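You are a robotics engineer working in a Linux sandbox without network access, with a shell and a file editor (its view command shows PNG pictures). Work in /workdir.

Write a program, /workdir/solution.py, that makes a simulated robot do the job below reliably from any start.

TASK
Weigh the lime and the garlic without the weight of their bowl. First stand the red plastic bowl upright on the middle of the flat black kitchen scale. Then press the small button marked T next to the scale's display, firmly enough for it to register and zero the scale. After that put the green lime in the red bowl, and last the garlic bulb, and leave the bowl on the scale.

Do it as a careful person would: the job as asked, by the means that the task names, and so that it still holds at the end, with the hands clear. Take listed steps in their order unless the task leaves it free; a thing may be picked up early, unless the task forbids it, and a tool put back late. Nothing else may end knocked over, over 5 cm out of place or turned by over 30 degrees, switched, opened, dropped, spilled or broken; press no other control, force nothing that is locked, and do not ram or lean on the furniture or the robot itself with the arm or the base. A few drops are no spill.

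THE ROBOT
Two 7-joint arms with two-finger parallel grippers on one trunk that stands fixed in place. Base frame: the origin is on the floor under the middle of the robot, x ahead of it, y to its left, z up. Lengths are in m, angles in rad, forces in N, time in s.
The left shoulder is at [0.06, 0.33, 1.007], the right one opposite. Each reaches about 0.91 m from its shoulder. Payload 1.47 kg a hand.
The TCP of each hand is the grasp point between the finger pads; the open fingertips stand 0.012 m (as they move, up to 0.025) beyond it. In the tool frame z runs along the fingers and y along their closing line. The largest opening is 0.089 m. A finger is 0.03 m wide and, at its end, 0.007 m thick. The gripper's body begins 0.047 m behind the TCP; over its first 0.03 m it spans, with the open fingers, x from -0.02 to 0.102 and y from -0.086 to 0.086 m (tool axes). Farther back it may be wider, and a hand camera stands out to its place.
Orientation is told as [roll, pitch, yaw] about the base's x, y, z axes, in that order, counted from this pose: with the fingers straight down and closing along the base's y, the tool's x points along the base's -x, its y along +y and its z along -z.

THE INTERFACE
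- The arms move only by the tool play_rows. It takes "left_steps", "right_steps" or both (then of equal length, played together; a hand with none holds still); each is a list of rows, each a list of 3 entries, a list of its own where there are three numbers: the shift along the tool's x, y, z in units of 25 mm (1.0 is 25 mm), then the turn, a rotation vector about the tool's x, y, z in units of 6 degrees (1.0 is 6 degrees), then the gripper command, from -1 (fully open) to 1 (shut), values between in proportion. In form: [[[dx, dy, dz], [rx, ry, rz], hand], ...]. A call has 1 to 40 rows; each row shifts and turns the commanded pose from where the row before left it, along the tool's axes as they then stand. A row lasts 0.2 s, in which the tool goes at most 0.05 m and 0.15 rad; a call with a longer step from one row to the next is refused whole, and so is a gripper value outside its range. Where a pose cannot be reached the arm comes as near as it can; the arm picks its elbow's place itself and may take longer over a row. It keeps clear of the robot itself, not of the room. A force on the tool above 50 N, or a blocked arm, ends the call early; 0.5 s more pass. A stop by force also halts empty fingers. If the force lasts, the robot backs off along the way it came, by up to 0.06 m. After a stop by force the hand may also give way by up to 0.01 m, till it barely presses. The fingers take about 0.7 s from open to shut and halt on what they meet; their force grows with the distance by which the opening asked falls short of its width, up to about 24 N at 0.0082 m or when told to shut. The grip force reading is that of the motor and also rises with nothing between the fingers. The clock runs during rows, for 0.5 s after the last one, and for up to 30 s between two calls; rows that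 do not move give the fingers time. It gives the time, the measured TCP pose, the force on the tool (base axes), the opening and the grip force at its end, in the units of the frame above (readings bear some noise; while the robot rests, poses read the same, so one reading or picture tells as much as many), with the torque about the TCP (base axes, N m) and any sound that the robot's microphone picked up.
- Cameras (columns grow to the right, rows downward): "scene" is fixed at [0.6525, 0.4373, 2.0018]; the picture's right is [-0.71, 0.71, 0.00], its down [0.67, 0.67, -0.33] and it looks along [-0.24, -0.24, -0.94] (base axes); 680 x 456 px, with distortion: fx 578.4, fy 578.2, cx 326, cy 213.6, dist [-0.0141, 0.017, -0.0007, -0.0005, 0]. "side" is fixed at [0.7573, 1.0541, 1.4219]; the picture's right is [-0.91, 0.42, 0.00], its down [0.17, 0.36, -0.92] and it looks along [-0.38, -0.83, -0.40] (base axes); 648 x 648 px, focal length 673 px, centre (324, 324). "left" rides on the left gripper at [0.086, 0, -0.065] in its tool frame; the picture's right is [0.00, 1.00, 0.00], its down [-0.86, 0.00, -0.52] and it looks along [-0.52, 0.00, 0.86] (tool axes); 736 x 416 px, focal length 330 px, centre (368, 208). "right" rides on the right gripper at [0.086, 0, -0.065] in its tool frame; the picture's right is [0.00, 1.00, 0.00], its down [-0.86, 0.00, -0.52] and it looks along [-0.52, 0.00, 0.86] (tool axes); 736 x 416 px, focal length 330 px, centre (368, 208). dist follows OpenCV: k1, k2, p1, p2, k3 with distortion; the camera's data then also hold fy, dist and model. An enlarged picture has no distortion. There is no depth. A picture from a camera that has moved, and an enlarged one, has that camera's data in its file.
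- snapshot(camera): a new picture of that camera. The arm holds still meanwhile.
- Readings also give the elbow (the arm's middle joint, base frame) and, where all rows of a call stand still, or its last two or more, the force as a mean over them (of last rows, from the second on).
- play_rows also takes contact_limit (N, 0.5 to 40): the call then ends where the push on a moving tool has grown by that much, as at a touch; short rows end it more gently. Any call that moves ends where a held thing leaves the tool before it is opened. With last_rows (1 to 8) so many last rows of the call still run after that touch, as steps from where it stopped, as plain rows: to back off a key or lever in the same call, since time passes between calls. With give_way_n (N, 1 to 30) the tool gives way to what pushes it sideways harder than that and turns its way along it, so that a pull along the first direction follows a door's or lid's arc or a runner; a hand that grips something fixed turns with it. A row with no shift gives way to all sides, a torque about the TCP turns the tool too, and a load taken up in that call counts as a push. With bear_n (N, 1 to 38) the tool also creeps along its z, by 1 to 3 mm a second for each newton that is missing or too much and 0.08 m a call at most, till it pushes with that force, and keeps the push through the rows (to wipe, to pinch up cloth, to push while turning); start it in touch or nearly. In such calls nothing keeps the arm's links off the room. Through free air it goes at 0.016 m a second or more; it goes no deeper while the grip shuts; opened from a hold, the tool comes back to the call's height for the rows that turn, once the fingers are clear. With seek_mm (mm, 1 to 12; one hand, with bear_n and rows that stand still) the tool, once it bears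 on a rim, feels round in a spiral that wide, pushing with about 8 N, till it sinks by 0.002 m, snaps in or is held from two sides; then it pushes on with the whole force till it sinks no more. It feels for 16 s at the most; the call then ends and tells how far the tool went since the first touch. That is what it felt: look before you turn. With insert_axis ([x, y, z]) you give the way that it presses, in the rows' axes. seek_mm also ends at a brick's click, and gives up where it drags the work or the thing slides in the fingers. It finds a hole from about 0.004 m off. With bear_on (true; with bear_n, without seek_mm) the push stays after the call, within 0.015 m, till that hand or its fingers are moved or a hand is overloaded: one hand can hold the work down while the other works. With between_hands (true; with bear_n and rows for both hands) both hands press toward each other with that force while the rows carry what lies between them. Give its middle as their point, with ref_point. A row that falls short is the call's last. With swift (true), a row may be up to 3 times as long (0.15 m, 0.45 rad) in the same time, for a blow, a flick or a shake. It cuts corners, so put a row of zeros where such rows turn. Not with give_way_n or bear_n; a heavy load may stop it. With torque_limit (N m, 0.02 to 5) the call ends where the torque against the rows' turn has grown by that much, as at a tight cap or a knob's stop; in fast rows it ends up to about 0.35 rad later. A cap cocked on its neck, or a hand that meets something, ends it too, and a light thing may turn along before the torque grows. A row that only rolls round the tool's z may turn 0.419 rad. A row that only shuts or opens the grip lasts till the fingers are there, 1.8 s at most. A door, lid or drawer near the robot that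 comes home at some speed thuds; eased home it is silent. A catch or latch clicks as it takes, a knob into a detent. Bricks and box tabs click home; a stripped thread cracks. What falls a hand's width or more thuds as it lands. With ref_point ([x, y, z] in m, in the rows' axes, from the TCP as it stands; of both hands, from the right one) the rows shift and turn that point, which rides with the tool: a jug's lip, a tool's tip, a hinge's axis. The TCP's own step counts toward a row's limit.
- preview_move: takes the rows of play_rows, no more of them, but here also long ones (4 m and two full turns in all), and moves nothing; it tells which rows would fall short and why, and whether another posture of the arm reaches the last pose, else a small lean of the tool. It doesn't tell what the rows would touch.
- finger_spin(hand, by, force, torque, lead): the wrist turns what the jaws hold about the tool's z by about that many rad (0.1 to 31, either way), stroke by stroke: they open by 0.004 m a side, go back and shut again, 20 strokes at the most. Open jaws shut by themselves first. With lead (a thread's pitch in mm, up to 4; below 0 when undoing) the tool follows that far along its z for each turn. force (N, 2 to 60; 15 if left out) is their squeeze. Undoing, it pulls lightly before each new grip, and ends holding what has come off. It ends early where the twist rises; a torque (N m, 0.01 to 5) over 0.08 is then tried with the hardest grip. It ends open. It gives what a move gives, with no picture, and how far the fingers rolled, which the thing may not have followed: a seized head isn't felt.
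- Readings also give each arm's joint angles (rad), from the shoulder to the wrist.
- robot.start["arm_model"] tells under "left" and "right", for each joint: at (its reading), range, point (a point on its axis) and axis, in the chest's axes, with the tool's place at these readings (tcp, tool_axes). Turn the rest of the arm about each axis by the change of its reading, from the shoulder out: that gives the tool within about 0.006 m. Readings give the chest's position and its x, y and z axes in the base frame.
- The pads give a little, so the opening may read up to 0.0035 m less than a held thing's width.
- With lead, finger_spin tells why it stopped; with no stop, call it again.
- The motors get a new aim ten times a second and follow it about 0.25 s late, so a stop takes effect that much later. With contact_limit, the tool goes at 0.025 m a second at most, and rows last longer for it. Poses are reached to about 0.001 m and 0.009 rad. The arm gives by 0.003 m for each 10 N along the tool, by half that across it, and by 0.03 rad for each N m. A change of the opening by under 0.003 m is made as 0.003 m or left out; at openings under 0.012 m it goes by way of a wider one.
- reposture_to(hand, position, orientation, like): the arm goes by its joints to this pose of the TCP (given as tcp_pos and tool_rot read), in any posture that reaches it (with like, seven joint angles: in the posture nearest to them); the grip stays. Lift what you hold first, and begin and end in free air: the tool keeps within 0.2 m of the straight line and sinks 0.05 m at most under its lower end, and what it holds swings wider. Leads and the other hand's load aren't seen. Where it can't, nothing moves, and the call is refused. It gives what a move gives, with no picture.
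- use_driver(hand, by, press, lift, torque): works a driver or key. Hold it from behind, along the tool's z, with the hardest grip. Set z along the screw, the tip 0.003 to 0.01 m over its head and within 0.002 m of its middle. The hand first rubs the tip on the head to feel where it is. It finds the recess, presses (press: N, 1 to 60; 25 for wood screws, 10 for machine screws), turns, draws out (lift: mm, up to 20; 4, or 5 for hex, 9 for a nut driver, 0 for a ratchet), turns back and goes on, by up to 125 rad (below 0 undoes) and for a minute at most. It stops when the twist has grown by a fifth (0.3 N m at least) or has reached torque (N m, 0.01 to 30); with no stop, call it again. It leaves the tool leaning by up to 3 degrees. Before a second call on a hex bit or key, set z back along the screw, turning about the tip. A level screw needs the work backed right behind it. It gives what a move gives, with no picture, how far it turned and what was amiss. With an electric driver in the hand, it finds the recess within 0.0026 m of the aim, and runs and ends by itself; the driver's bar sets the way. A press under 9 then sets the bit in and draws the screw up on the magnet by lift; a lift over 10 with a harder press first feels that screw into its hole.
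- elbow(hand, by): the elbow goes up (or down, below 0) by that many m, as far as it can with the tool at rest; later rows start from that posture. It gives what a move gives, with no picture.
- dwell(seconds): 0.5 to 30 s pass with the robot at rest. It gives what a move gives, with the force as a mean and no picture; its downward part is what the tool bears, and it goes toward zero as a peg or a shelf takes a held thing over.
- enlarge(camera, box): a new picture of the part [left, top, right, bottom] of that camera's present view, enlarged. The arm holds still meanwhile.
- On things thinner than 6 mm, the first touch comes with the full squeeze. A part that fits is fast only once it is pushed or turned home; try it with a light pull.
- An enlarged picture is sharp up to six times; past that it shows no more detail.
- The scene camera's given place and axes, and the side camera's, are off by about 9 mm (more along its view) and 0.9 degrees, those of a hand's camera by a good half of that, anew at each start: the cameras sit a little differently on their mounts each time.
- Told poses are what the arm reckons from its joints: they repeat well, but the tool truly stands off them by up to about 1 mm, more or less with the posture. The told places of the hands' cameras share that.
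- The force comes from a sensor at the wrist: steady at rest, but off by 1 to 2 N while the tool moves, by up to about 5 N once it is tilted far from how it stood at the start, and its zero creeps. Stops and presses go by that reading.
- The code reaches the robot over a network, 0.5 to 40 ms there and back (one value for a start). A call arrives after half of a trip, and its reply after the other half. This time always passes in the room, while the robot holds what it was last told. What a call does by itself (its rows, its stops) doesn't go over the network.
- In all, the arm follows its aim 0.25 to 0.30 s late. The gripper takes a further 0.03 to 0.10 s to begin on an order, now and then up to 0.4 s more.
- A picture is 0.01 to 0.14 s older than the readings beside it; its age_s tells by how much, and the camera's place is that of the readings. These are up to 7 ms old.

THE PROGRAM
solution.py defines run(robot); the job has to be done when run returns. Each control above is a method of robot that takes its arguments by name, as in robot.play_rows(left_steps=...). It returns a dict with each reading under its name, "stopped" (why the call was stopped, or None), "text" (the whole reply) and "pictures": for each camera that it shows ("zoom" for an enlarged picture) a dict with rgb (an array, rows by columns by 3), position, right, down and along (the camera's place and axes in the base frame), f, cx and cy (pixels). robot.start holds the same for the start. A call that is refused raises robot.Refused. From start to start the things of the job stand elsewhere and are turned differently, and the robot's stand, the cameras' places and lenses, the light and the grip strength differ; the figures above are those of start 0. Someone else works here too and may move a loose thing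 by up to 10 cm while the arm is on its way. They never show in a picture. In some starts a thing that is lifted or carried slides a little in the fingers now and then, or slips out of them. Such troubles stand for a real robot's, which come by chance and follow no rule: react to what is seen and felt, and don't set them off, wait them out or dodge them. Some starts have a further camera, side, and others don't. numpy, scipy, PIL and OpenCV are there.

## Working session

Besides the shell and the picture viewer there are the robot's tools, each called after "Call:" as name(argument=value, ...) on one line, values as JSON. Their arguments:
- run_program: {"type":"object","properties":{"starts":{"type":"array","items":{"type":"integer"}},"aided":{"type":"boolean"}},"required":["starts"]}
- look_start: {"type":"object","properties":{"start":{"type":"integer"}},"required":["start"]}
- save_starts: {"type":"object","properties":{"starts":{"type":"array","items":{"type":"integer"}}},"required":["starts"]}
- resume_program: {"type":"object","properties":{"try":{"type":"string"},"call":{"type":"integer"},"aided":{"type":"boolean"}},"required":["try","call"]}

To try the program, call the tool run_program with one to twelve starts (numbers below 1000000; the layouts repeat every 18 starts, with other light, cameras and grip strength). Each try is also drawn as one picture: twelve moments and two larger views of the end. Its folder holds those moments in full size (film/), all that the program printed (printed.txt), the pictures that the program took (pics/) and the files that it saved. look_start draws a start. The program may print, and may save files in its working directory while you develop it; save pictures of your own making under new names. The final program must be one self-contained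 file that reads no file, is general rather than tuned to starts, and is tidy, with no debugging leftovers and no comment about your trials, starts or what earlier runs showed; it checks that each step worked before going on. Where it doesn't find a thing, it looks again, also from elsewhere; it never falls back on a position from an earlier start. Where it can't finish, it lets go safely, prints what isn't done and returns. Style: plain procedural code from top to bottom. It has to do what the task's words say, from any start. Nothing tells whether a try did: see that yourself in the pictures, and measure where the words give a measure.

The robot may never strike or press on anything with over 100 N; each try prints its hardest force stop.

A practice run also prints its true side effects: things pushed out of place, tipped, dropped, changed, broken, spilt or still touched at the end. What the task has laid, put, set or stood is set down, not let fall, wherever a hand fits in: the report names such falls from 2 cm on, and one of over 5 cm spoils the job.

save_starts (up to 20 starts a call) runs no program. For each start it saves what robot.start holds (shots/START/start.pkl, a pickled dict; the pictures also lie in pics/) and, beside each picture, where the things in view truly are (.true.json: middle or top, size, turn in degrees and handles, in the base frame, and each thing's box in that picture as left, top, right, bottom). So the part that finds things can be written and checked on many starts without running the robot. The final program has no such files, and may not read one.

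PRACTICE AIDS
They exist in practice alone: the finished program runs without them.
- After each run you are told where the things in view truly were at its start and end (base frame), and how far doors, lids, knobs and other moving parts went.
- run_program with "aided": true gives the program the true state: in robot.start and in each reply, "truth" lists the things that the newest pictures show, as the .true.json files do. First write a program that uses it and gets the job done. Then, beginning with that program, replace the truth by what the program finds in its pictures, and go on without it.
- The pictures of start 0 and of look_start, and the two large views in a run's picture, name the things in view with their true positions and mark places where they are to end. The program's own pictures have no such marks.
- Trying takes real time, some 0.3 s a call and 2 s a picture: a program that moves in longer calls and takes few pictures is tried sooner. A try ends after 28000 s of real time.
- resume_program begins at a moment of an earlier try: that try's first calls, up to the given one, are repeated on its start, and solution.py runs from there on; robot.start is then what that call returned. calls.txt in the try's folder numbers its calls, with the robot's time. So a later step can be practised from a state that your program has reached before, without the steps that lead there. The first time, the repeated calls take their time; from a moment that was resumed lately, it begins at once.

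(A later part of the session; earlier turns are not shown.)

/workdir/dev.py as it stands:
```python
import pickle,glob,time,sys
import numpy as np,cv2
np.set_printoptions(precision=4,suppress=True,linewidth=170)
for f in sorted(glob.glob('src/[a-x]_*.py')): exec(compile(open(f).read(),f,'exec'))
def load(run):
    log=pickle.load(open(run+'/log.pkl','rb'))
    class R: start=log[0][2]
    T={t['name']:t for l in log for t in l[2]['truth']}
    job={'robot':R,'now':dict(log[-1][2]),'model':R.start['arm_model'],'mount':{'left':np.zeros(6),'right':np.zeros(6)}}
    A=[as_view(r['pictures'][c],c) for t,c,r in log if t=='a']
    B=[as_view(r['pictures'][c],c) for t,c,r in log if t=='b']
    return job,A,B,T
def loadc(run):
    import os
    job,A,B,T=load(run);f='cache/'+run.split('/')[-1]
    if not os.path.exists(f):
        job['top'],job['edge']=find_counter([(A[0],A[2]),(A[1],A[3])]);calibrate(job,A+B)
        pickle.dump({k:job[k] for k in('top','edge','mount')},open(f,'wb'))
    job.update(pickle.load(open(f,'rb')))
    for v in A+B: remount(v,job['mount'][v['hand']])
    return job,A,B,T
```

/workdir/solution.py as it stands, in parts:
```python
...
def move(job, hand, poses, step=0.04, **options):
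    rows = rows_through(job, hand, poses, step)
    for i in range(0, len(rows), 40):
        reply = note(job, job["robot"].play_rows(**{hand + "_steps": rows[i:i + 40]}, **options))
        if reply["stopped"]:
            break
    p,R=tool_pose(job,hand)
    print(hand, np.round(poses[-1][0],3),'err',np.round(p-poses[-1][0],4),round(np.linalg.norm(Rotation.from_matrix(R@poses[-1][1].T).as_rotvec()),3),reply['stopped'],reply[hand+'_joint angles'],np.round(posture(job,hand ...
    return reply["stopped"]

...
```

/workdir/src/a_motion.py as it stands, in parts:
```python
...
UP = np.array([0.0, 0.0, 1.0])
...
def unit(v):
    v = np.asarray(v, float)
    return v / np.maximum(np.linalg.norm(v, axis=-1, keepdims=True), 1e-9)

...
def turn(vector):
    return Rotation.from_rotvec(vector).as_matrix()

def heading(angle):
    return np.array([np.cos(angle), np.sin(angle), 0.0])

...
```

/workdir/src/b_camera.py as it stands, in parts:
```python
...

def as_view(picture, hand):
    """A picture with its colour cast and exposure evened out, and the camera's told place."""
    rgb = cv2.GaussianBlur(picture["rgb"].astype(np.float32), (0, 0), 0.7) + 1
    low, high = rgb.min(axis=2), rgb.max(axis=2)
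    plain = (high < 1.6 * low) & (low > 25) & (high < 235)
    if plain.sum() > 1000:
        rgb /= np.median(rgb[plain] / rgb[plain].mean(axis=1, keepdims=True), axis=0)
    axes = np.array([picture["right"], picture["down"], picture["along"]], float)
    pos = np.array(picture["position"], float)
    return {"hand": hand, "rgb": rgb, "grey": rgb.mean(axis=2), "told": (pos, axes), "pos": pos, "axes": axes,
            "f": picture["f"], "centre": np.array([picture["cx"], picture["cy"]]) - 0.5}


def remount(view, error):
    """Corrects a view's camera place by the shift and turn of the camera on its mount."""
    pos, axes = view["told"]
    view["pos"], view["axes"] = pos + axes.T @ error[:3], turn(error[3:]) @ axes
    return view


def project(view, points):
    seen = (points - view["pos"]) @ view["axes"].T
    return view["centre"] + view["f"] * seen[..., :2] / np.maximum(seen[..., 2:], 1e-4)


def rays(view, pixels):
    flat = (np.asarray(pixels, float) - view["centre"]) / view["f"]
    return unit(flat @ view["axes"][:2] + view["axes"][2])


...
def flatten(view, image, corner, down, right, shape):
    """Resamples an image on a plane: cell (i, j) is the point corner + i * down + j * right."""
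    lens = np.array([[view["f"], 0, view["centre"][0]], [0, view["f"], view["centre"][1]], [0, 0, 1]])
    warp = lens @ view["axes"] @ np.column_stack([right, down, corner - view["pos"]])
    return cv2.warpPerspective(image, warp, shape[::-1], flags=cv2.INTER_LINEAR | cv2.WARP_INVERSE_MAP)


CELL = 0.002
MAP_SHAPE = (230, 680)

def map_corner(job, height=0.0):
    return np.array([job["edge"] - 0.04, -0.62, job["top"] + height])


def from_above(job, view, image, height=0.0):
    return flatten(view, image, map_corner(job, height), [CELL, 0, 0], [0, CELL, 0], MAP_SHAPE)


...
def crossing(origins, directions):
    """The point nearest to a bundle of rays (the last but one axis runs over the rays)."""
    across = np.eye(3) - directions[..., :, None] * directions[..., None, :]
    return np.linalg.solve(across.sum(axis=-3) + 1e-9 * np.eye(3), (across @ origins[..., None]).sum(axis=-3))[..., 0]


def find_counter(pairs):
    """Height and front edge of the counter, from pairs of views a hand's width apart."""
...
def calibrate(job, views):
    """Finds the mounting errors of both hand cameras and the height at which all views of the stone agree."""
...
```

View /workdir/m1.png

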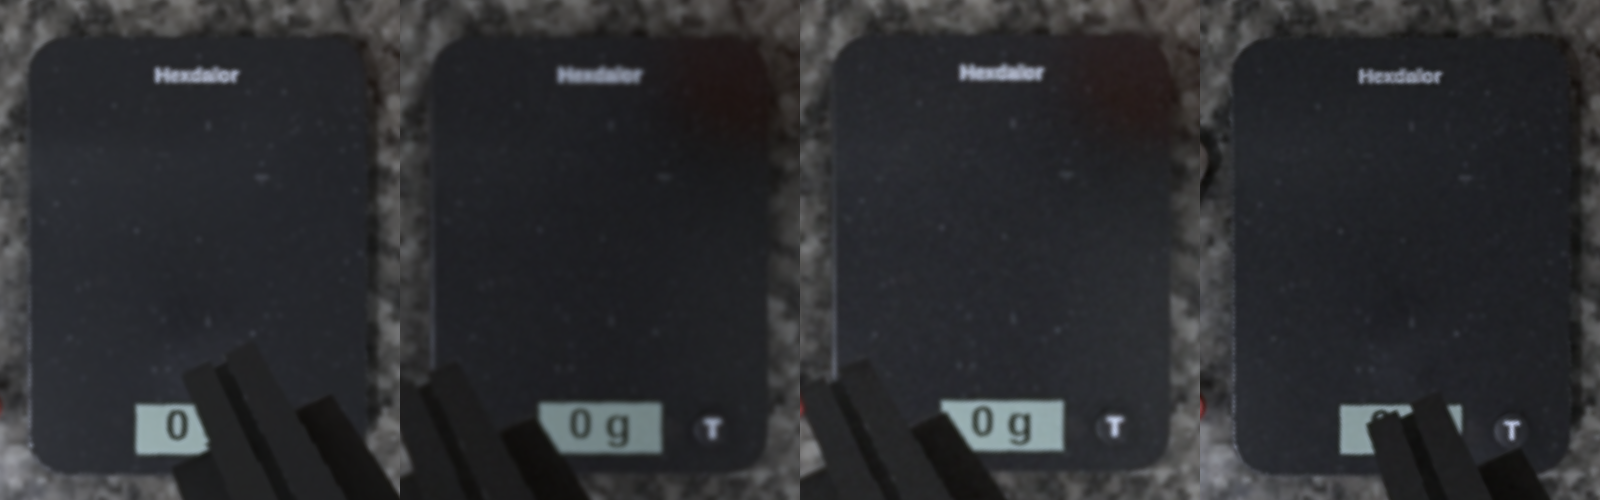

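```bash
cd /workdir; python3 - <<'E'
s=open('src/b_camera.py').read()
a=s.index('def as_view');b=s.index('def remount')
s=s[:a]+'''def blur(image, sigma):
    return cv2.GaussianBlur(np.asarray(image, np.float32), (0, 0), sigma)


def ramp(value, start, end):
    return np.clip((value - start) / (end - start), 0, 1)


def disc(radius):
    return cv2.getStructuringElement(cv2.MORPH_ELLIPSE, (2 * radius + 1, 2 * radius + 1))


def as_view(picture, hand):
    """A picture with its camera; colours and brightness are reckoned against the speckled stone in it."""
    rgb = blur(picture["rgb"], 0.7) + 1
    grey = rgb.mean(axis=2)
    red, blue = np.log(rgb[..., 0] / rgb[..., 1]), np.log(rgb[..., 2] / rgb[..., 1])
    speckle = np.abs(grey - cv2.medianBlur((grey - 1).astype(np.uint8), 15) - 1) > 0.08 * grey + 2
    stone = (blur(speckle, 6) > 0.35) & (np.abs(red) < 0.4) & (np.abs(blue) < 0.5)
    if stone.sum() < 2000:
        stone = np.abs(red) <= np.percentile(np.abs(red), 40)
    axes = np.array([picture["right"], picture["down"], picture["along"]], float)
    pos = np.array(picture["position"], float)
    return {"hand": hand, "grey": grey, "light": grey / np.median(grey[stone]),
            "red": red - np.median(red[stone]), "blue": blue - np.median(blue[stone]),
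            "told": (pos, axes), "pos": pos, "axes": axes,
            "f": picture["f"], "centre": np.array([picture["cx"], picture["cy"]]) - 0.5}


'''+s[b:]
open('src/b_camera.py','w').write(s)
s=open('dev.py').read()
s=s.replace("def load(run):","_av=as_view\ndef as_view(p,h):\n    v=_av(p,h);v['rgb']=p['rgb'];return v\ndef load(run):")
open('dev.py','w').write(s)
E
cat > src/c_find.py <<'E'

# ---------------------------------------------------------------- finding things

BOWL_PROFILE = np.array([[0.0, 0.040], [0.006, 0.049], [0.012, 0.056], [0.02, 0.064], [0.03, 0.070], [0.04, 0.074],
                         [0.05, 0.077], [0.061, 0.079]])
BOWL_HEIGHT, BOWL_RADIUS = BOWL_PROFILE[-1]
SCALE_HEIGHT = 0.018
DISPLAY_SIZE = (0.061, 0.0255)
DISPLAY_TO_BUTTON, DISPLAY_TO_PAN = 0.0555, 0.104
FOOD = {"lime": {"radius": 0.0235, "rest": 0.021}, "garlic": {"radius": 0.022, "rest": 0.017}}


def likeness(view, name):
    """How much each pixel has the colour of the lime or of the garlic, from 0 to 1."""
    if name not in view:
        red, blue = blur(view["red"], 1), blur(view["blue"], 1)
        if name == "lime":
            view[name] = ramp(blue, -0.25, -0.5) * ramp(red, 0.15, -0.05)
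        else:
            view[name] = ramp(view["light"], 1.15, 1.55) * ramp(red + blue, 0.02, 0.06) * ramp(red, 0.4, 0.25)
    return view[name]


def roundness(image, radius):
    """How well a filled disc of that radius (in cells) with an empty ring round it fits at each place."""
    reach = int(1.6 * radius)
    distance = np.hypot(*np.mgrid[-reach:reach + 1, -reach:reach + 1]) / radius
    inside, ring = ramp(distance, 1.0, 0.8), ramp(distance, 1.0, 1.2) * (distance < 1.55)
    return cv2.filter2D(image, -1, inside / inside.sum() - ring / ring.sum(), borderType=cv2.BORDER_CONSTANT)


def sight(view, name, near):
    """The direction in which this view shows the food close to a given point, or None."""
    line = unit(near - view["pos"])
    if line @ view["axes"][2] < 0.5:
        return None
    right = unit(np.cross(view["axes"][1], line)) / 1000
    down = np.cross(line, right)
    patch = flatten(view, likeness(view, name), near - 60 * (right + down), down, right, (121, 121))
    fit = roundness(patch, FOOD[name]["radius"] * 1000)[38:83, 38:83]
    row, column = np.unravel_index(fit.argmax(), fit.shape)
    if fit.max() < 0.55 or max(abs(row - 22), abs(column - 22)) == 22:
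        return None
    return unit(near + (row - 22) * down + (column - 22) * right - view["pos"])


def fix_food(views, name, near):
    """The middle of the food where the views' sightings cross, and how many views agree on it."""
    seen = [(view["pos"], sight(view, name, near)) for view in views]
    seen = [pair for pair in seen if pair[1] is not None]
    while len(seen) >= 2:
        origins, directions = (np.array(part) for part in zip(*seen))
        middle = crossing(origins, directions)
        miss = np.linalg.norm(np.cross(middle - origins, directions), axis=1)
        if miss.max() < 0.004:
            return middle, len(seen) * ((directions @ directions.T).min() < 0.98)
        del seen[miss.argmax()]
    return near, 0


def find_food(job, views, name):
    """The middle of the lime or the garlic, whether it lies on the counter or on something low."""
    best, most = None, 1
    for height in (0.02, 0.045):
        cover = sum(from_above(job, view, np.ones_like(view["grey"]), height) for view in views)
        votes = sum(from_above(job, view, likeness(view, name), height) for view in views) / np.maximum(cover, 2)
        fit = roundness(votes, FOOD[name]["radius"] / CELL)
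        for cell in np.argwhere((fit > 0.25) & (fit == ndimage.maximum_filter(fit, 21))):
            middle, count = fix_food(views, name, map_corner(job, height) + CELL * np.r_[cell, 0])
            if count > most and 0.005 < middle[2] - job["top"] < 0.1:
                best, most = middle, count
    return best


def bowl_outline(view):
    """Rays along the free outline of the largest red patch, and the ray to its middle."""
    red = cv2.morphologyEx((view["red"] > 0.5).astype(np.uint8), cv2.MORPH_OPEN, disc(11))
    outlines = cv2.findContours(red, cv2.RETR_EXTERNAL, cv2.CHAIN_APPROX_NONE)[0]
    outline = max(outlines, key=cv2.contourArea, default=None)
    if outline is None or cv2.contourArea(outline) < 4000:
        return None
    hull = cv2.convexHull(outline)
    pixels = outline[::4, 0].astype(float)
    free = np.array([cv2.pointPolygonTest(hull, tuple(p), True) < 1.5 for p in pixels])
    free &= (pixels > 3).all(axis=1) & (pixels < np.array(red.shape[::-1]) - 4).all(axis=1)
    return (view["pos"], rays(view, pixels[free]), rays(view, pixels.mean(axis=0))) if free.sum() > 15 else None


def find_bowl(job, views):
    """Fits the bowl's shape to its outlines: the middle of its foot and the way that its mouth faces."""
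    seen = [outline for outline in map(bowl_outline, views) if outline]
    if len(seen) < 2:
        return None
    origins = np.vstack([np.tile(pos, (len(edge), 1)) for pos, edge, _ in seen])
    directions = np.vstack([edge for _, edge, _ in seen])

    def misfit(guess, way_up):
        axes = turn([guess[3], guess[4], 0]) * way_up
        start, ray = (origins - guess[:3]) @ axes, directions @ axes
        length = (BOWL_PROFILE[:, 0] - BOWL_HEIGHT / 2 - start[:, 2:]) / ray[:, 2:]
        radius = np.hypot(start[:, :1] + length * ray[:, :1], start[:, 1:2] + length * ray[:, 1:2])
        return np.r_[(radius - BOWL_PROFILE[:, 1]).min(axis=1) * 1000, guess[3:] * 10]

    best = None
    for pos, _, ray in sorted(seen, key=lambda outline: -len(outline[1]))[:3]:
        for way_up in (1, -1):
            guess = np.r_[pos + ray * (job["top"] + 0.045 - pos[2]) / min(ray[2], -0.1), 0, 0]
            for loss in ("soft_l1", "cauchy"):
                guess = least_squares(misfit, guess, loss=loss, f_scale=1.5, x_scale=[1, 1, 1, 10, 10],
                                      max_nfev=40, args=(way_up,)).x
            share = np.mean(np.abs(misfit(guess, way_up)) < 2.0)
            if best is None or share > best["share"]:
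                mouth = turn([guess[3], guess[4], 0])[:, 2] * way_up
                best = {"foot": guess[:3] - mouth * BOWL_HEIGHT / 2, "mouth": mouth, "share": share}
            if best["share"] > 0.85:
                return best
    return best if best["share"] > 0.45 else None


def scale_patch(view, display, ahead, half_width, half_depth, cell):
    """The scale's top round its display as it is read: the far side is up."""
    right = np.cross(ahead, UP)
    shape = (round(2 * half_depth / cell) + 1, round(2 * half_width / cell) + 1)
    return flatten(view, view["light"], display + half_depth * ahead - half_width * right, -cell * ahead, cell * right, shape)


def find_scale(job, views):
    """Finds the pale display with the T beside it on black, which fixes the button and the middle of the pan."""
    down, right = np.mgrid[-16:17, -70:71] / 1000
    panel = (np.abs(right) < DISPLAY_SIZE[0] / 2) & (np.abs(down) < DISPLAY_SIZE[1] / 2)
    digits = (np.abs(right) < 0.018) & (np.abs(down) < 0.008)
    letter = np.hypot(right - DISPLAY_TO_BUTTON, down) < 0.004
    pattern = blur(panel - 0.25 * digits + 0.8 * letter, 1)
    found = []
    for view in views:
        pale = (view["light"] > 1.2) & (view["red"] < -0.04) | (view["grey"] > 240)
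        pale = cv2.morphologyEx(from_above(job, view, pale.astype(np.uint8), SCALE_HEIGHT), cv2.MORPH_CLOSE, disc(1))
        for outline in cv2.findContours(pale, cv2.RETR_LIST, cv2.CHAIN_APPROX_SIMPLE)[0]:
            (column, row), sides, angle = cv2.minAreaRect(outline)
            if not (0.05 < max(sides) * CELL < 0.07 and 0.016 < min(sides) * CELL < 0.033):
                continue
            middle = map_corner(job, SCALE_HEIGHT) + CELL * np.array([row, column, 0])
            angle = (0 if sides[0] > sides[1] else 90) - angle
            tries = []
            for degrees in np.r_[-6:7, 174:187]:
                ahead = heading(np.radians(angle + degrees))
                patch = scale_patch(view, middle, ahead, 0.076, 0.022, 0.001)
                fit = cv2.matchTemplate(patch, pattern, cv2.TM_CCOEFF_NORMED)
                i, j = np.unravel_index(fit.argmax(), fit.shape)
                patch = patch[i:i + 33, j:j + 141]
                if patch[letter].mean() > 1.4 * np.median(patch[right > 0.04]) > 0:
                    tries.append((fit.max(), middle + ((6 - i) * ahead + (j - 6) * np.cross(ahead, UP)) / 1000, ahead))
            found += sorted(tries, key=lambda entry: entry[0])[-1:]
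    top = max(found, key=lambda entry: entry[0], default=None)
    if top is None or top[0] < 0.8:
        return None
    good = [entry for entry in found if entry[0] > top[0] - 0.03 and np.linalg.norm(entry[1] - top[1]) < 0.006]
    display, ahead = np.mean([entry[1] for entry in good], axis=0), unit(np.sum([entry[2] for entry in good], axis=0))
    return {"display": display, "ahead": ahead, "pan": display + DISPLAY_TO_PAN * ahead,
            "button": display + DISPLAY_TO_BUTTON * np.cross(ahead, UP), "fits": [round(float(e[0]), 2) for e in found]}
E
cat > t4.py <<'E'
from dev import *
for run in sorted(glob.glob('runs/005*')):
    job,A,B,T=loadc(run);t=time.time();out=[run[-7:]]
    for n,k in(('lime','lime'),('garlic','garlic bulb')):
        p=find_food(job,B,n);out+=[n,None if p is None else np.round((p-T[k]['centre'])*1000,1),fix_food(B,n,np.array(T[k]['centre']))[1]]
    b=find_bowl(job,B);out+=['bowl',np.round((b['foot']-T['plastic bowl']['centre']+[0,0,.03])*1000,1),np.round(b['mouth'],2),round(b['share'],2)]
    s=find_scale(job,B);out+=['pan',np.round((s['pan']-T['kitchen scale pan']['top'])*1000,1),s['fits']]
    print(*out,round(time.time()-t,1))
E
python3 t4.py
```

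```text
start18 lime [-0.5  1.9  0.3] 9 garlic [-3.2  5.3  0.6] 9 bowl [1.2 1.6 1.5] [ 0.   -0.02  1.  ] 0.82 pan [0.3 2.2 1.6] [0.94, 0.45, 0.94, 0.92, 0.93] 0.6
start21 lime [-0.1  0.6 -0.1] 7 garlic [-1.   5.2  0.7] 6 bowl [0.8 0.3 0.7] [ 0.   -0.02  1.  ] 0.78 pan [0.6 0.9 0.8] [0.41, 0.7, 0.91, 0.95, 0.95, 0.95] 0.5
start22 lime [ 1.7 -2.   0.2] 8 garlic [-2.2  1.9 -0.2] 7 bowl [ 1.9 -1.3  0.4] [ 0.   -0.01  1.  ] 0.8 pan [ 1.5 -0.4  0.8] [0.74, 0.84, 0.43, 0.94, 0.94, 0.94] 0.6
start23 lime [-0.4 -1.2  1.1] 9 garlic [-2.3  4.  -0.6] 8 bowl [-1.1 -0.1  0.3] [ 0.02 -0.02  1.  ] 0.84 pan [-0.5  0.9  1.1] [0.3, 0.94, 0.93, 0.9, 0.9] 0.5
start28 lime [ 2.3 -1.6  2.4] 8 garlic [ 3.   0.2 -1.9] 7 bowl [ 1.8 -0.6  1.3] [ 0.02 -0.02  1.  ] 0.78 pan [ 1.6 -0.5  1.5] [0.7, 0.95, 0.93, 0.31, 0.94] 0.5
start30 lime [-0.  -0.  -3.2] 8 garlic [-3.8 -1.  -0.9] 9 bowl [-0.6 -0.2 -0.9] [ 0.02 -0.01  1.  ] 0.82 pan [ 0.2  0.9 -0.6] [0.7, 0.66, 0.91, 0.48, 0.91, 0.91] 0.6
start35 lime [-0.5 -0.5 -2.3] 9 garlic [ 1.7 -0.9 -2.7] 9 bowl [ 0.1 -0.8 -0.7] [ 0.02 -0.02  1.  ] 0.85 pan [ 0.4 -0.5  0. ] [0.94, 0.94, 0.92, 0.93] 0.5
start42 lime [ 0.1 -2.4 -2. ] 9 garlic [-4.8  0.9 -0.5] 8 bowl [-0.2 -0.6 -0.8] [ 0.02 -0.02  1.  ] 0.83 pan [ 0.4 -0.4 -0.3] [0.76, 0.95, 0.95, 0.94] 0.6
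```

```bash
cd /workdir; cat > src/d_map.py <<'E'

# ---------------------------------------------------------------- what stands in the way

TALL = 0.45


def bare_counter(job, views):
    """For each view, the cells in which it shows the counter itself: there its speckle matches other views'."""
    speckles, masks = [], []
    for view in views:
        light = np.log(blur(from_above(job, view, view["light"]), 0.6) + 0.05)
        red, blue = from_above(job, view, view["red"]), from_above(job, view, view["blue"])
        bright = cv2.morphologyEx((light > 0.45).astype(np.uint8), cv2.MORPH_OPEN, disc(2)) > 0
        smooth = np.abs(light - blur(light, 1.5)) < 0.025
        smooth = cv2.morphologyEx(smooth.astype(np.uint8), cv2.MORPH_OPEN, disc(3))
        other = (np.abs(red) > 0.3) | (np.abs(blue) > 0.3) | (light < -2.5) | (smooth > 0)
        other |= bright & (cv2.dilate(smooth, disc(8)) > 0)
        mask = 1.0 - cv2.dilate(other.astype(np.float32), disc(1))
        speckles.append((light - blur(light * mask, 2.5) / (blur(mask, 2.5) + 1e-3)) * mask)
        masks.append(mask)
    votes = np.zeros((len(views),) + MAP_SHAPE, np.float32)
    for i, one in enumerate(speckles):
        for j, two in enumerate(speckles[:i]):
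            both = masks[i] * masks[j]
            power = np.sqrt(blur(one * one * both, 4) * blur(two * two * both, 4))
            agreement = ramp(blur(one * two, 4) / (power + 1e-4), 0.5, 0.85) * both * (blur(both, 4) > 0.3)
            votes[i] += agreement
            votes[j] += agreement
    return [cv2.morphologyEx((vote > 0.9).astype(np.uint8), cv2.MORPH_OPEN, disc(1)) for vote in votes]


def clutter_heights(job, views, foods):
    """Upper bounds for the height of things: all space through which some view sees bare counter is free."""
    levels = np.arange(0, 0.24, 0.004)
    free = np.zeros((len(levels),) + MAP_SHAPE, bool)
    cells = map_corner(job) + CELL * np.stack(list(np.indices(MAP_SHAPE)) + [np.zeros(MAP_SHAPE)], axis=-1)
    for view, bare in zip(views, bare_counter(job, views)):
        over = bare.copy()
        for name, middle in foods.items():
            if sight(view, name, middle) is not None:
                miss = np.linalg.norm(np.cross(unit(cells - view["pos"]), middle - view["pos"]), axis=-1)
                over |= miss < FOOD[name]["radius"] + 0.005
        over = cv2.morphologyEx(over, cv2.MORPH_CLOSE, disc(7))
        row, column, rise = (view["pos"] - map_corner(job)) / CELL
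        for k, level in enumerate(levels):
            shrink = max(1 - level / CELL / rise, 0.01)
            warp = np.array([[shrink, 0, column * (1 - shrink)], [0, shrink, row * (1 - shrink)]])
            free[k] |= cv2.warpAffine(bare if level < 0.034 else over, warp, MAP_SHAPE[::-1]) > 0
    run = 15
    count = np.cumsum(free, axis=0, dtype=np.int16)
    open_above = free[:-run] & (count[run:] - count[:-run] >= run - 2)
    heights = np.where(open_above.any(axis=0), levels[open_above.argmax(axis=0)], TALL).astype(np.float32)
    heights[heights > 0.125] = TALL
    for name, middle in foods.items():
        inside = np.linalg.norm((cells - middle)[..., :2], axis=-1) < FOOD[name]["radius"] + 0.006
        heights[inside] = max(middle[2] - FOOD[name]["rest"] - job["top"] - 0.004, 0)
    heights[cells[..., 0] < job["edge"] + 0.012] = 0
    return ndimage.median_filter(heights, 3)
E
cat >> dev.py <<'E'
def true_heights(job,T,skip=()):
    o=np.array(T['kitchen scale pan']['top'])-[0.648,-0.18,0.918]
    X=map_corner(job)[0]+CELL*np.indices(MAP_SHAPE)[0]-o[0];Y=map_corner(job)[1]+CELL*np.indices(MAP_SHAPE)[1]-o[1]
    H=np.zeros(MAP_SHAPE,np.float32)
    def cyl(x,y,r,h): m=np.hypot(X-x,Y-y)<r;H[m]=np.maximum(H[m],h)
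    def box(x0,x1,y0,y1,r,h):
        m=np.hypot(np.maximum(np.maximum(x0+r-X,X-x1+r),0),np.maximum(np.maximum(y0+r-Y,Y-y1+r),0))<r;H[m]=np.maximum(H[m],h)
    cyl(.58,.28,.036,.09);cyl(.58,.58,.033,.065);cyl(.77,.13,.084,.128);cyl(.74,.13,.035,.29);cyl(.843,.45,.118,.2);cyl(.718,.45,.018,.07)
    box(.66,.96,.03,.23,.012,.028);box(.52,.74,-.265,-.095,.02,.018);cyl(.69,-.49,.037,.115);box(.8,.88,.30,.34,.005,.16)
    for s in np.linspace(0,1,100):
        cyl(.54+s*.05,-.06+s*.255,.004,.03);cyl(.54-s*.013,-.06+s*.26,.004,.03)
    for n,r,h in(('plastic bowl',.08,.061),('lime',.024,.044),('garlic bulb',.023,.038)):
        if n not in skip: c=T[n]['centre']-o;cyl(c[0],c[1],r,h)
    return H
def draw_map(H,Ht=None):
    im=cv2.applyColorMap((np.clip(H/0.13,0,1)**0.7*255).astype(np.uint8),cv2.COLORMAP_TURBO)
    if Ht is not None: im[cv2.dilate(Ht,np.ones((2,2)))!=Ht]=255
    return im[::-1,::-1]
E
cat > t5.py <<'E'
from dev import *
ims=[];pt=[]
for run in sorted(glob.glob('runs/005*')):
    job,A,B,T=loadc(run);t=time.time()
    foods={n:find_food(job,B,n) for n in FOOD}
    H=clutter_heights(job,B,foods);print(time.time()-t)
    ims.append(draw_map(H,true_heights(job,T)))
    row=[]
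    for v in B:
        near=np.array(T['garlic bulb']['centre']);line=unit(near-v['pos']);right=unit(np.cross(v['axes'][1],line))/1000;down=np.cross(line,right)
        f=lambda im:flatten(v,im,near-40*(right+down),down,right,(81,81))
        a=f(v['rgb'])[...,::-1].copy();b=np.dstack([(f(likeness(v,'garlic'))*255).astype(np.uint8)]*3);cv2.circle(b,(40,40),22,(0,0,255));row+=[a,b]
    pt.append(np.hstack(row))
cv2.imwrite('m1.png',np.vstack([np.hstack(ims[i:i+2]) for i in range(0,8,2)]))
cv2.imwrite('m2.png',np.vstack(pt))
E
python3 t5.py
```

```text
0.9093680381774902
0.7061793804168701
0.7293548583984375
0.8085520267486572
0.7382411956787109
0.7582206726074219
0.7938613891601562
0.8083164691925049
```

View /workdir/m1.png

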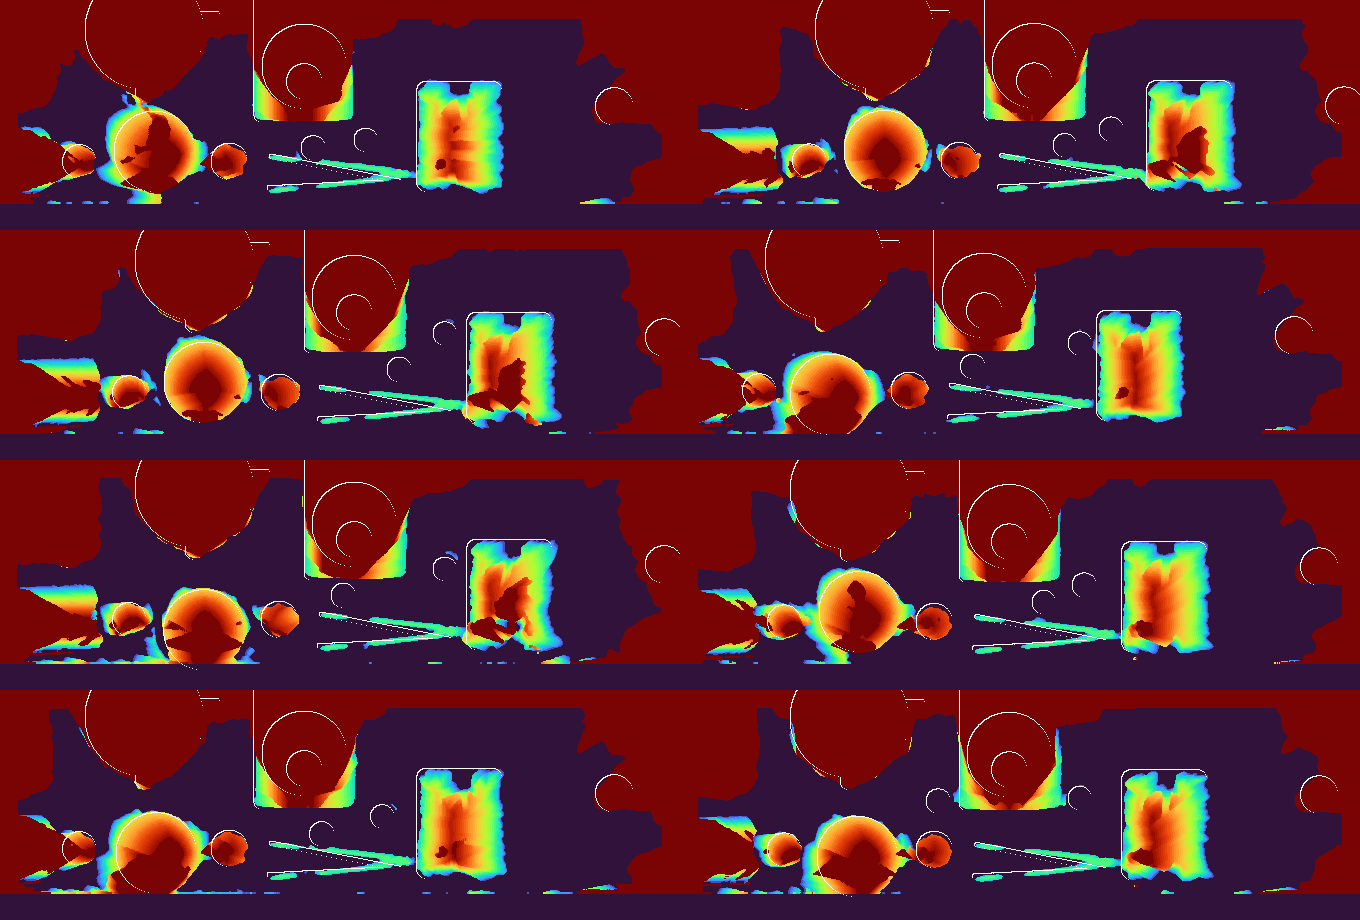

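View /workdir/m2.png

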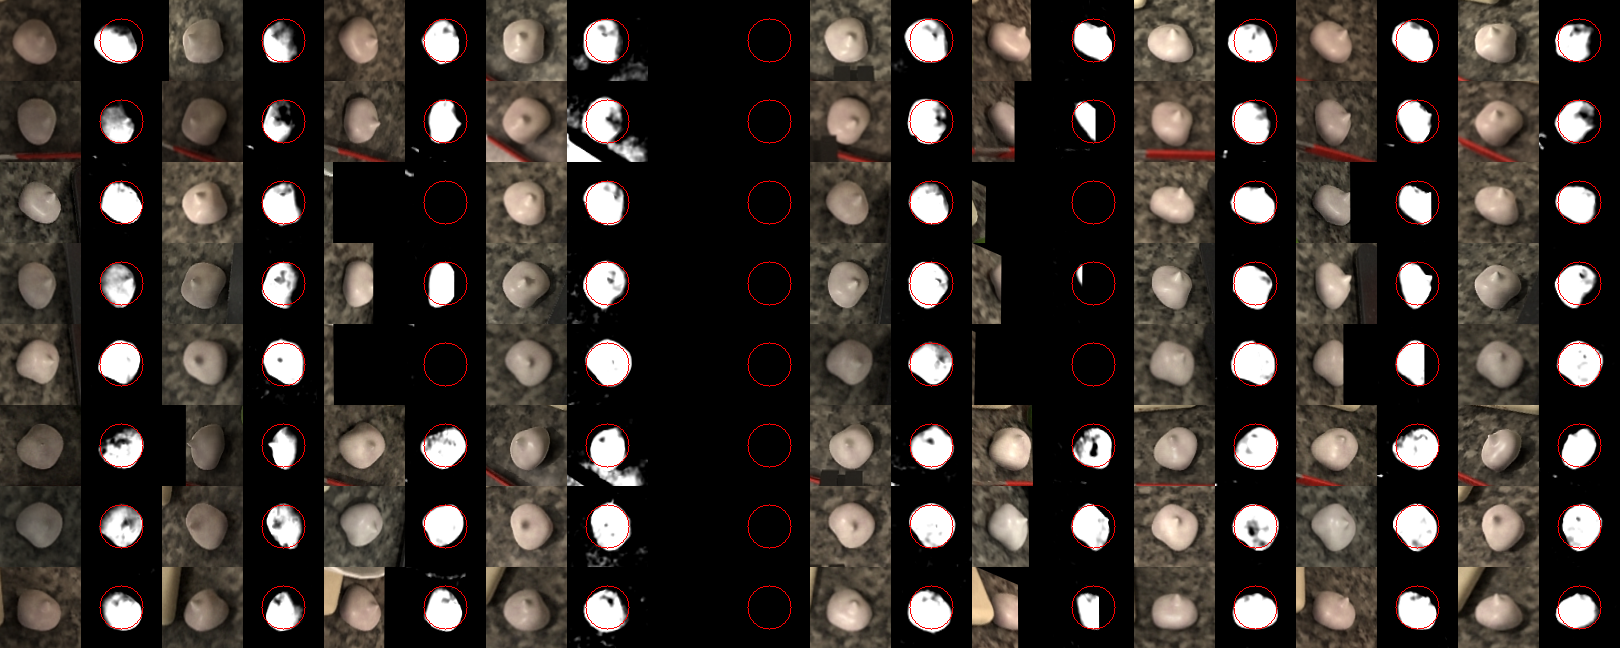

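```bash
cd /workdir; cp src/a_motion.py old_motion.py; mkdir -p old; mv src/z_*.py old_motion.py old/
cat > src/a_motion.py <<'E'
"""Weighs the lime and the garlic: bowl onto the scale, press T, then lime and garlic into the bowl.

Before each step both hand cameras sweep the counter. The sweep tells where the things are, whether the
step before worked, and which space is free; grasps and paths are then chosen for the most room.
"""
import itertools

import cv2
import numpy as np
from scipy import ndimage
from scipy.optimize import least_squares
from scipy.spatial.transform import Rotation

# ---------------------------------------------------------------- geometry

HANDS = ("left", "right")
UP = np.array([0.0, 0.0, 1.0])
FINGERS_DOWN = np.diag([-1.0, 1.0, -1.0])


def unit(v):
    v = np.asarray(v, float)
    return v / np.maximum(np.linalg.norm(v, axis=-1, keepdims=True), 1e-9)


def dot(a, b):
    return np.sum(a * b, axis=-1, keepdims=True)


def apart(a, b):
    """Distance as seen from above."""
    return np.linalg.norm((a - b)[..., :2], axis=-1)


def ramp(value, start, end):
    return np.clip((value - start) / (end - start), 0, 1)


def turn(vector):
    return Rotation.from_rotvec(vector).as_matrix()


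def heading(degrees):
    angle = np.radians(degrees)
    return np.stack([np.cos(angle), np.sin(angle), np.zeros_like(angle)], axis=-1)


def attitude(yaw, pitch, roll):
    """Tool axes from degrees. The camera stands out toward the heading yaw; pitch swings the fingertips
    toward that heading and roll swings them to the left of it."""
    angles = np.stack(np.broadcast_arrays(yaw + 180.0, pitch, -1.0 * roll), axis=-1)
    return Rotation.from_euler("ZYX", angles, degrees=True).as_matrix() @ FINGERS_DOWN


def choices(*values):
    """All combinations of the given values, as one array for each argument."""
    return np.array(list(itertools.product(*values)), float).T


# ---------------------------------------------------------------- the arms

FULL_OPENING = 0.089
UPPER_ARM, FOREARM, FOREARM_BEND = 0.2976, 0.3512, 0.2227
WRIST_BACK, WRIST_SIDE = 0.247, 0.076


def shoulder(job, hand):
    start = job["robot"].start
    return np.array(start["chest position"]) + start["arm_model"][hand]["point"][0]


def bearing(job, hand, point):
    offset = point - shoulder(job, hand)
    return np.degrees(np.arctan2(offset[..., 1], offset[..., 0]))


def posture(job, hand, pos, rot):
    """With the elbow up: the wrist's distance from the shoulder, and the turn of the last joint."""
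    along, across = rot[..., 2], rot[..., 0]
    top = pos - WRIST_BACK * along - shoulder(job, hand)
    forearm = unit(top)
    for _ in range(4):
        side = unit(forearm - dot(forearm, along) * along)
        wrist = top - WRIST_SIDE * side
        stretch = np.linalg.norm(wrist, axis=-1, keepdims=True)
        out = wrist / stretch
        cosine = (stretch ** 2 + FOREARM ** 2 - UPPER_ARM ** 2) / (2 * stretch * FOREARM)
        dip = np.arccos(np.clip(cosine, -1, 1)) - FOREARM_BEND
        forearm = out * np.cos(dip) - unit(UP - out[..., 2:] * out) * np.sin(dip)
    twist = np.arctan2(dot(np.cross(side, across), along), dot(side, across))
    return stretch[..., 0], twist[..., 0]


def strain(job, hand, pos, rot):
    """A cost that is 0 for easy poses, a few units near the arm's limits and 100 or more beyond them."""
    stretch, twist = posture(job, hand, pos, rot)
    return (2 * ramp(stretch, 0.60, 0.63) + 100 * (stretch > 0.632) + 3 * ramp(stretch, 0.3, 0.22)
            + 3 * ramp(np.abs(twist), 2.0, 2.65) + 100 * (np.abs(twist) > 2.65))


def note(job, reply):
    job["now"].update(reply)
    return reply


def tool_pose(job, hand):
    rot = Rotation.from_euler("xyz", job["now"][hand + "_tool_rot"]).as_matrix() @ FINGERS_DOWN
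    return np.array(job["now"][hand + "_tcp_pos"]), rot


def still_row(job, hand):
    return [[0, 0, 0], [0, 0, 0], float(np.clip(1 - 2 * job["opening"][hand] / FULL_OPENING, -1, 1))]


def rows_through(job, hand, poses, step):
    pos, rot = tool_pose(job, hand)
    rows = []
    for next_pos, next_rot in poses:
        shift = next_pos - pos
        spin = Rotation.from_matrix(rot.T @ next_rot).as_rotvec()
        count = int(max(np.linalg.norm(shift) / step, np.linalg.norm(spin) / 0.145)) + 1
        for i in range(count):
            axes = rot @ turn(spin * i / count)
            rows.append([(axes.T @ shift / count / 0.025).tolist(), (np.degrees(spin) / count / 6).tolist(),
                         still_row(job, hand)[2]])
        pos, rot = next_pos, next_rot
    return rows


def play(job, rows, **options):
    """Plays rows for one hand or both; tells why they were stopped, or None."""
    count = max(map(len, rows.values()))
    rows = {hand: own + [still_row(job, hand)] * (count - len(own)) for hand, own in rows.items()}
    for i in range(0, count, 40):
        reply = job["robot"].play_rows(**{hand + "_steps": own[i:i + 40] for hand, own in rows.items()}, **options)
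        if note(job, reply)["stopped"]:
            return reply["stopped"]
    return None


def move(job, hand, poses, step=0.045, **options):
    """Moves a hand through poses; tells whether it came to the last of them unhindered."""
    stopped = play(job, {hand: rows_through(job, hand, poses, step)}, **options)
    pos, rot = tool_pose(job, hand)
    return not stopped and np.linalg.norm(pos - poses[-1][0]) < 0.005 and np.abs(rot - poses[-1][1]).max() < 0.06


def set_opening(job, hand, opening):
    job["opening"][hand] = opening
    play(job, {hand: [still_row(job, hand)] * 3})
    return job["now"][hand + "_opening"]


def swing(job, hand, pos, rot, step):
    """Poses on the straight way to a pose, turning the way round that the last joint allows."""
    here, axes = tool_pose(job, hand)
    model = job["robot"].start["arm_model"][hand]
    twist_now = job["now"][hand + "_joint angles"][6] * np.dot(model["axis"][6], model["tool_axes"][2])
    ends = []
    for point, tool, twist in ((here, axes, twist_now), (pos, rot, posture(job, hand, pos, rot)[1])):
        yaw, pitch, roll = Rotation.from_matrix(tool @ FINGERS_DOWN).as_euler("ZYX", degrees=True)
        yaw -= 180 + bearing(job, hand, point)
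        ends.append(np.r_[point, yaw - 360 * np.round((yaw + np.degrees(twist)) / 360), pitch, -roll])
    change = ends[1] - ends[0]
    change[3] += bearing(job, hand, pos) - bearing(job, hand, here)
    way = np.linspace(*ends, int(max(np.linalg.norm(change[:3]) / step, np.linalg.norm(change[3:]) / 7)) + 2)
    return way[:, :3], attitude(way[:, 3] + bearing(job, hand, way[:, :3]), way[:, 4], way[:, 5])
E
python3 - <<'E'
s=open('/workdir/src/b_camera.py').read()
s=s.replace('''def ramp(value, start, end):
    return np.clip((value - start) / (end - start), 0, 1)


''','')
s=s.replace('''CELL = 0.002
MAP_SHAPE = (230, 680)

''','').replace('''cameras

def blur''','''cameras

CELL = 0.002
MAP_SHAPE = (230, 680)


def blur''')
s=s.replace('''def project(''','''def look(job, hand):
    return remount(as_view(job["robot"].snapshot(camera=hand)["pictures"][hand], hand), job["mount"][hand])


def project(''')
s=s.replace('''def from_above(''','''def map_cells(job):
    return map_corner(job) + CELL * np.stack([*np.indices(MAP_SHAPE), np.zeros(MAP_SHAPE)], axis=-1)


def from_above(''')
open('/workdir/src/b_camera.py','w').write('\n'+s)
s=open('/workdir/src/c_find.py').read()
s=s.replace('heading(np.radians(angle + degrees))','heading(angle + degrees)').replace(', "fits": [round(float(e[0]), 2) for e in found]','')
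a=s.index('def likeness');b=s.index('def roundness')
s=s[:a]+'''def likeness(name, light, red, blue):
    """How much each pixel has the colour of the lime or of the garlic, from 0 to 1."""
    red, blue = blur(red, 1), blur(blue, 1)
    if name == "lime":
        return ramp(blue, -0.25, -0.5) * ramp(red, 0.15, -0.05)
    return ramp(light, 1.1, 1.45) * ramp(red + blue, 0.015, 0.055) * ramp(red, 0.4, 0.25)


'''+s[b:]
s=s.replace('''    patch = flatten(view, likeness(view, name), near - 60 * (right + down), down, right, (121, 121))
    fit = roundness(patch, FOOD[name]["radius"] * 1000)[38:83, 38:83]
''','''    light, red, blue = (flatten(view, view[key], near - 60 * (right + down), down, right, (121, 121)) for key in COLOURS)
    shade = np.clip(np.percentile(light, 55), 0.5, 1.0)
    fit = roundness(likeness(name, light / shade, red, blue), FOOD[name]["radius"] * 1000)[38:83, 38:83]
''')
s=s.replace('''        cover = sum(from_above(job, view, np.ones_like(view["grey"]), height) for view in views)
        votes = sum(from_above(job, view, likeness(view, name), height) for view in views) / np.maximum(cover, 2)
''','''        flats = [[from_above(job, view, view[key], height) for key in COLOURS] for view in views]
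        cover = np.sum([flat[0] > 0 for flat in flats], axis=0, dtype=np.float32)
        votes = sum(likeness(name, *flat) for flat in flats) / np.maximum(cover, 2)
''')
s=s.replace('''"rest": 0.017}}
''','''"rest": 0.017}}
COLOURS = ("light", "red", "blue")
''')
a=s.index('def find_bowl');b=s.index('def scale_patch')
s=s[:a]+'''def bowl_misfit(seen, middle, axes):
    """By how many mm each outline ray misses the surface of a bowl with that middle and those axes."""
    misses = []
    for pos, edge, _ in seen:
        start, ray = (pos - middle) @ axes, edge @ axes
        length = (BOWL_PROFILE[:, 0] - BOWL_HEIGHT / 2 - start[2]) / ray[:, 2:]
        radius = np.hypot(start[0] + length * ray[:, :1], start[1] + length * ray[:, 1:2])
        misses.append((radius - BOWL_PROFILE[:, 1]).min(axis=1) * 1000)
    return np.concatenate(misses)


def fit_outline(misfit, guess):
    """The best fit near a guess, and the share of the outline that it explains."""
    for loss in ("soft_l1", "cauchy"):
        guess = least_squares(misfit, guess, loss=loss, f_scale=1.5, x_scale="jac", max_nfev=40).x
    return np.mean(np.abs(misfit(guess)) < 3.0), guess


def find_bowl(job, views):
    """Fits the bowl's shape to its outlines: the middle of its foot and the way that its mouth faces."""
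    seen = [outline for outline in map(bowl_outline, views) if outline]
    best, most = None, 0.5
    for pos, _, ray in sorted(seen, key=lambda outline: -len(outline[1]))[:3 * (len(seen) > 1)]:
        for way_up in (1, -1):
            share, fit = fit_outline(lambda g: np.r_[bowl_misfit(seen, g[:3], turn([*g[3:], 0]) * way_up), g[3:] * 10],
                                     np.r_[pos + ray * (job["top"] + 0.045 - pos[2]) / min(ray[2], -0.1), 0, 0])
            if share > most and abs(fit[2] - job["top"] - 0.06) < 0.05:
                mouth = turn([*fit[3:], 0])[:, 2] * way_up
                best, most = {"foot": fit[:3] - mouth * BOWL_HEIGHT / 2, "mouth": mouth}, share
    return best


def bowl_axes(bowl):
    return Rotation.align_vectors([bowl["mouth"]], [UP])[0].as_matrix()


def bowl_shift(view, bowl):
    """How far one view shows the bowl moved sideways from where it was, or None if it is not seen."""
    seen = bowl_outline(view)
    if seen is None:
        return None
    middle, axes = bowl["foot"] + bowl["mouth"] * BOWL_HEIGHT / 2, bowl_axes(bowl)
    share, fit = fit_outline(lambda g: bowl_misfit([seen], np.r_[g, middle[2]], axes), middle[:2])
    return np.r_[fit - middle[:2], 0] if share > 0.5 else None


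'''+s[b:]
s+='''

def shows_zero(view, scale):
    """Whether the display reads "0 g": two signs, of which the first is a ring."""
    patch = scale_patch(view, scale["display"], scale["ahead"], 0.028, 0.0105, 0.00025)
    ink = patch < (np.percentile(patch, 80) + np.percentile(patch, 2)) / 2
    labels, _ = ndimage.label(ink.sum(axis=0) >= 4)
    signs = [span for span, in ndimage.find_objects(labels) if span.stop - span.start > 12]
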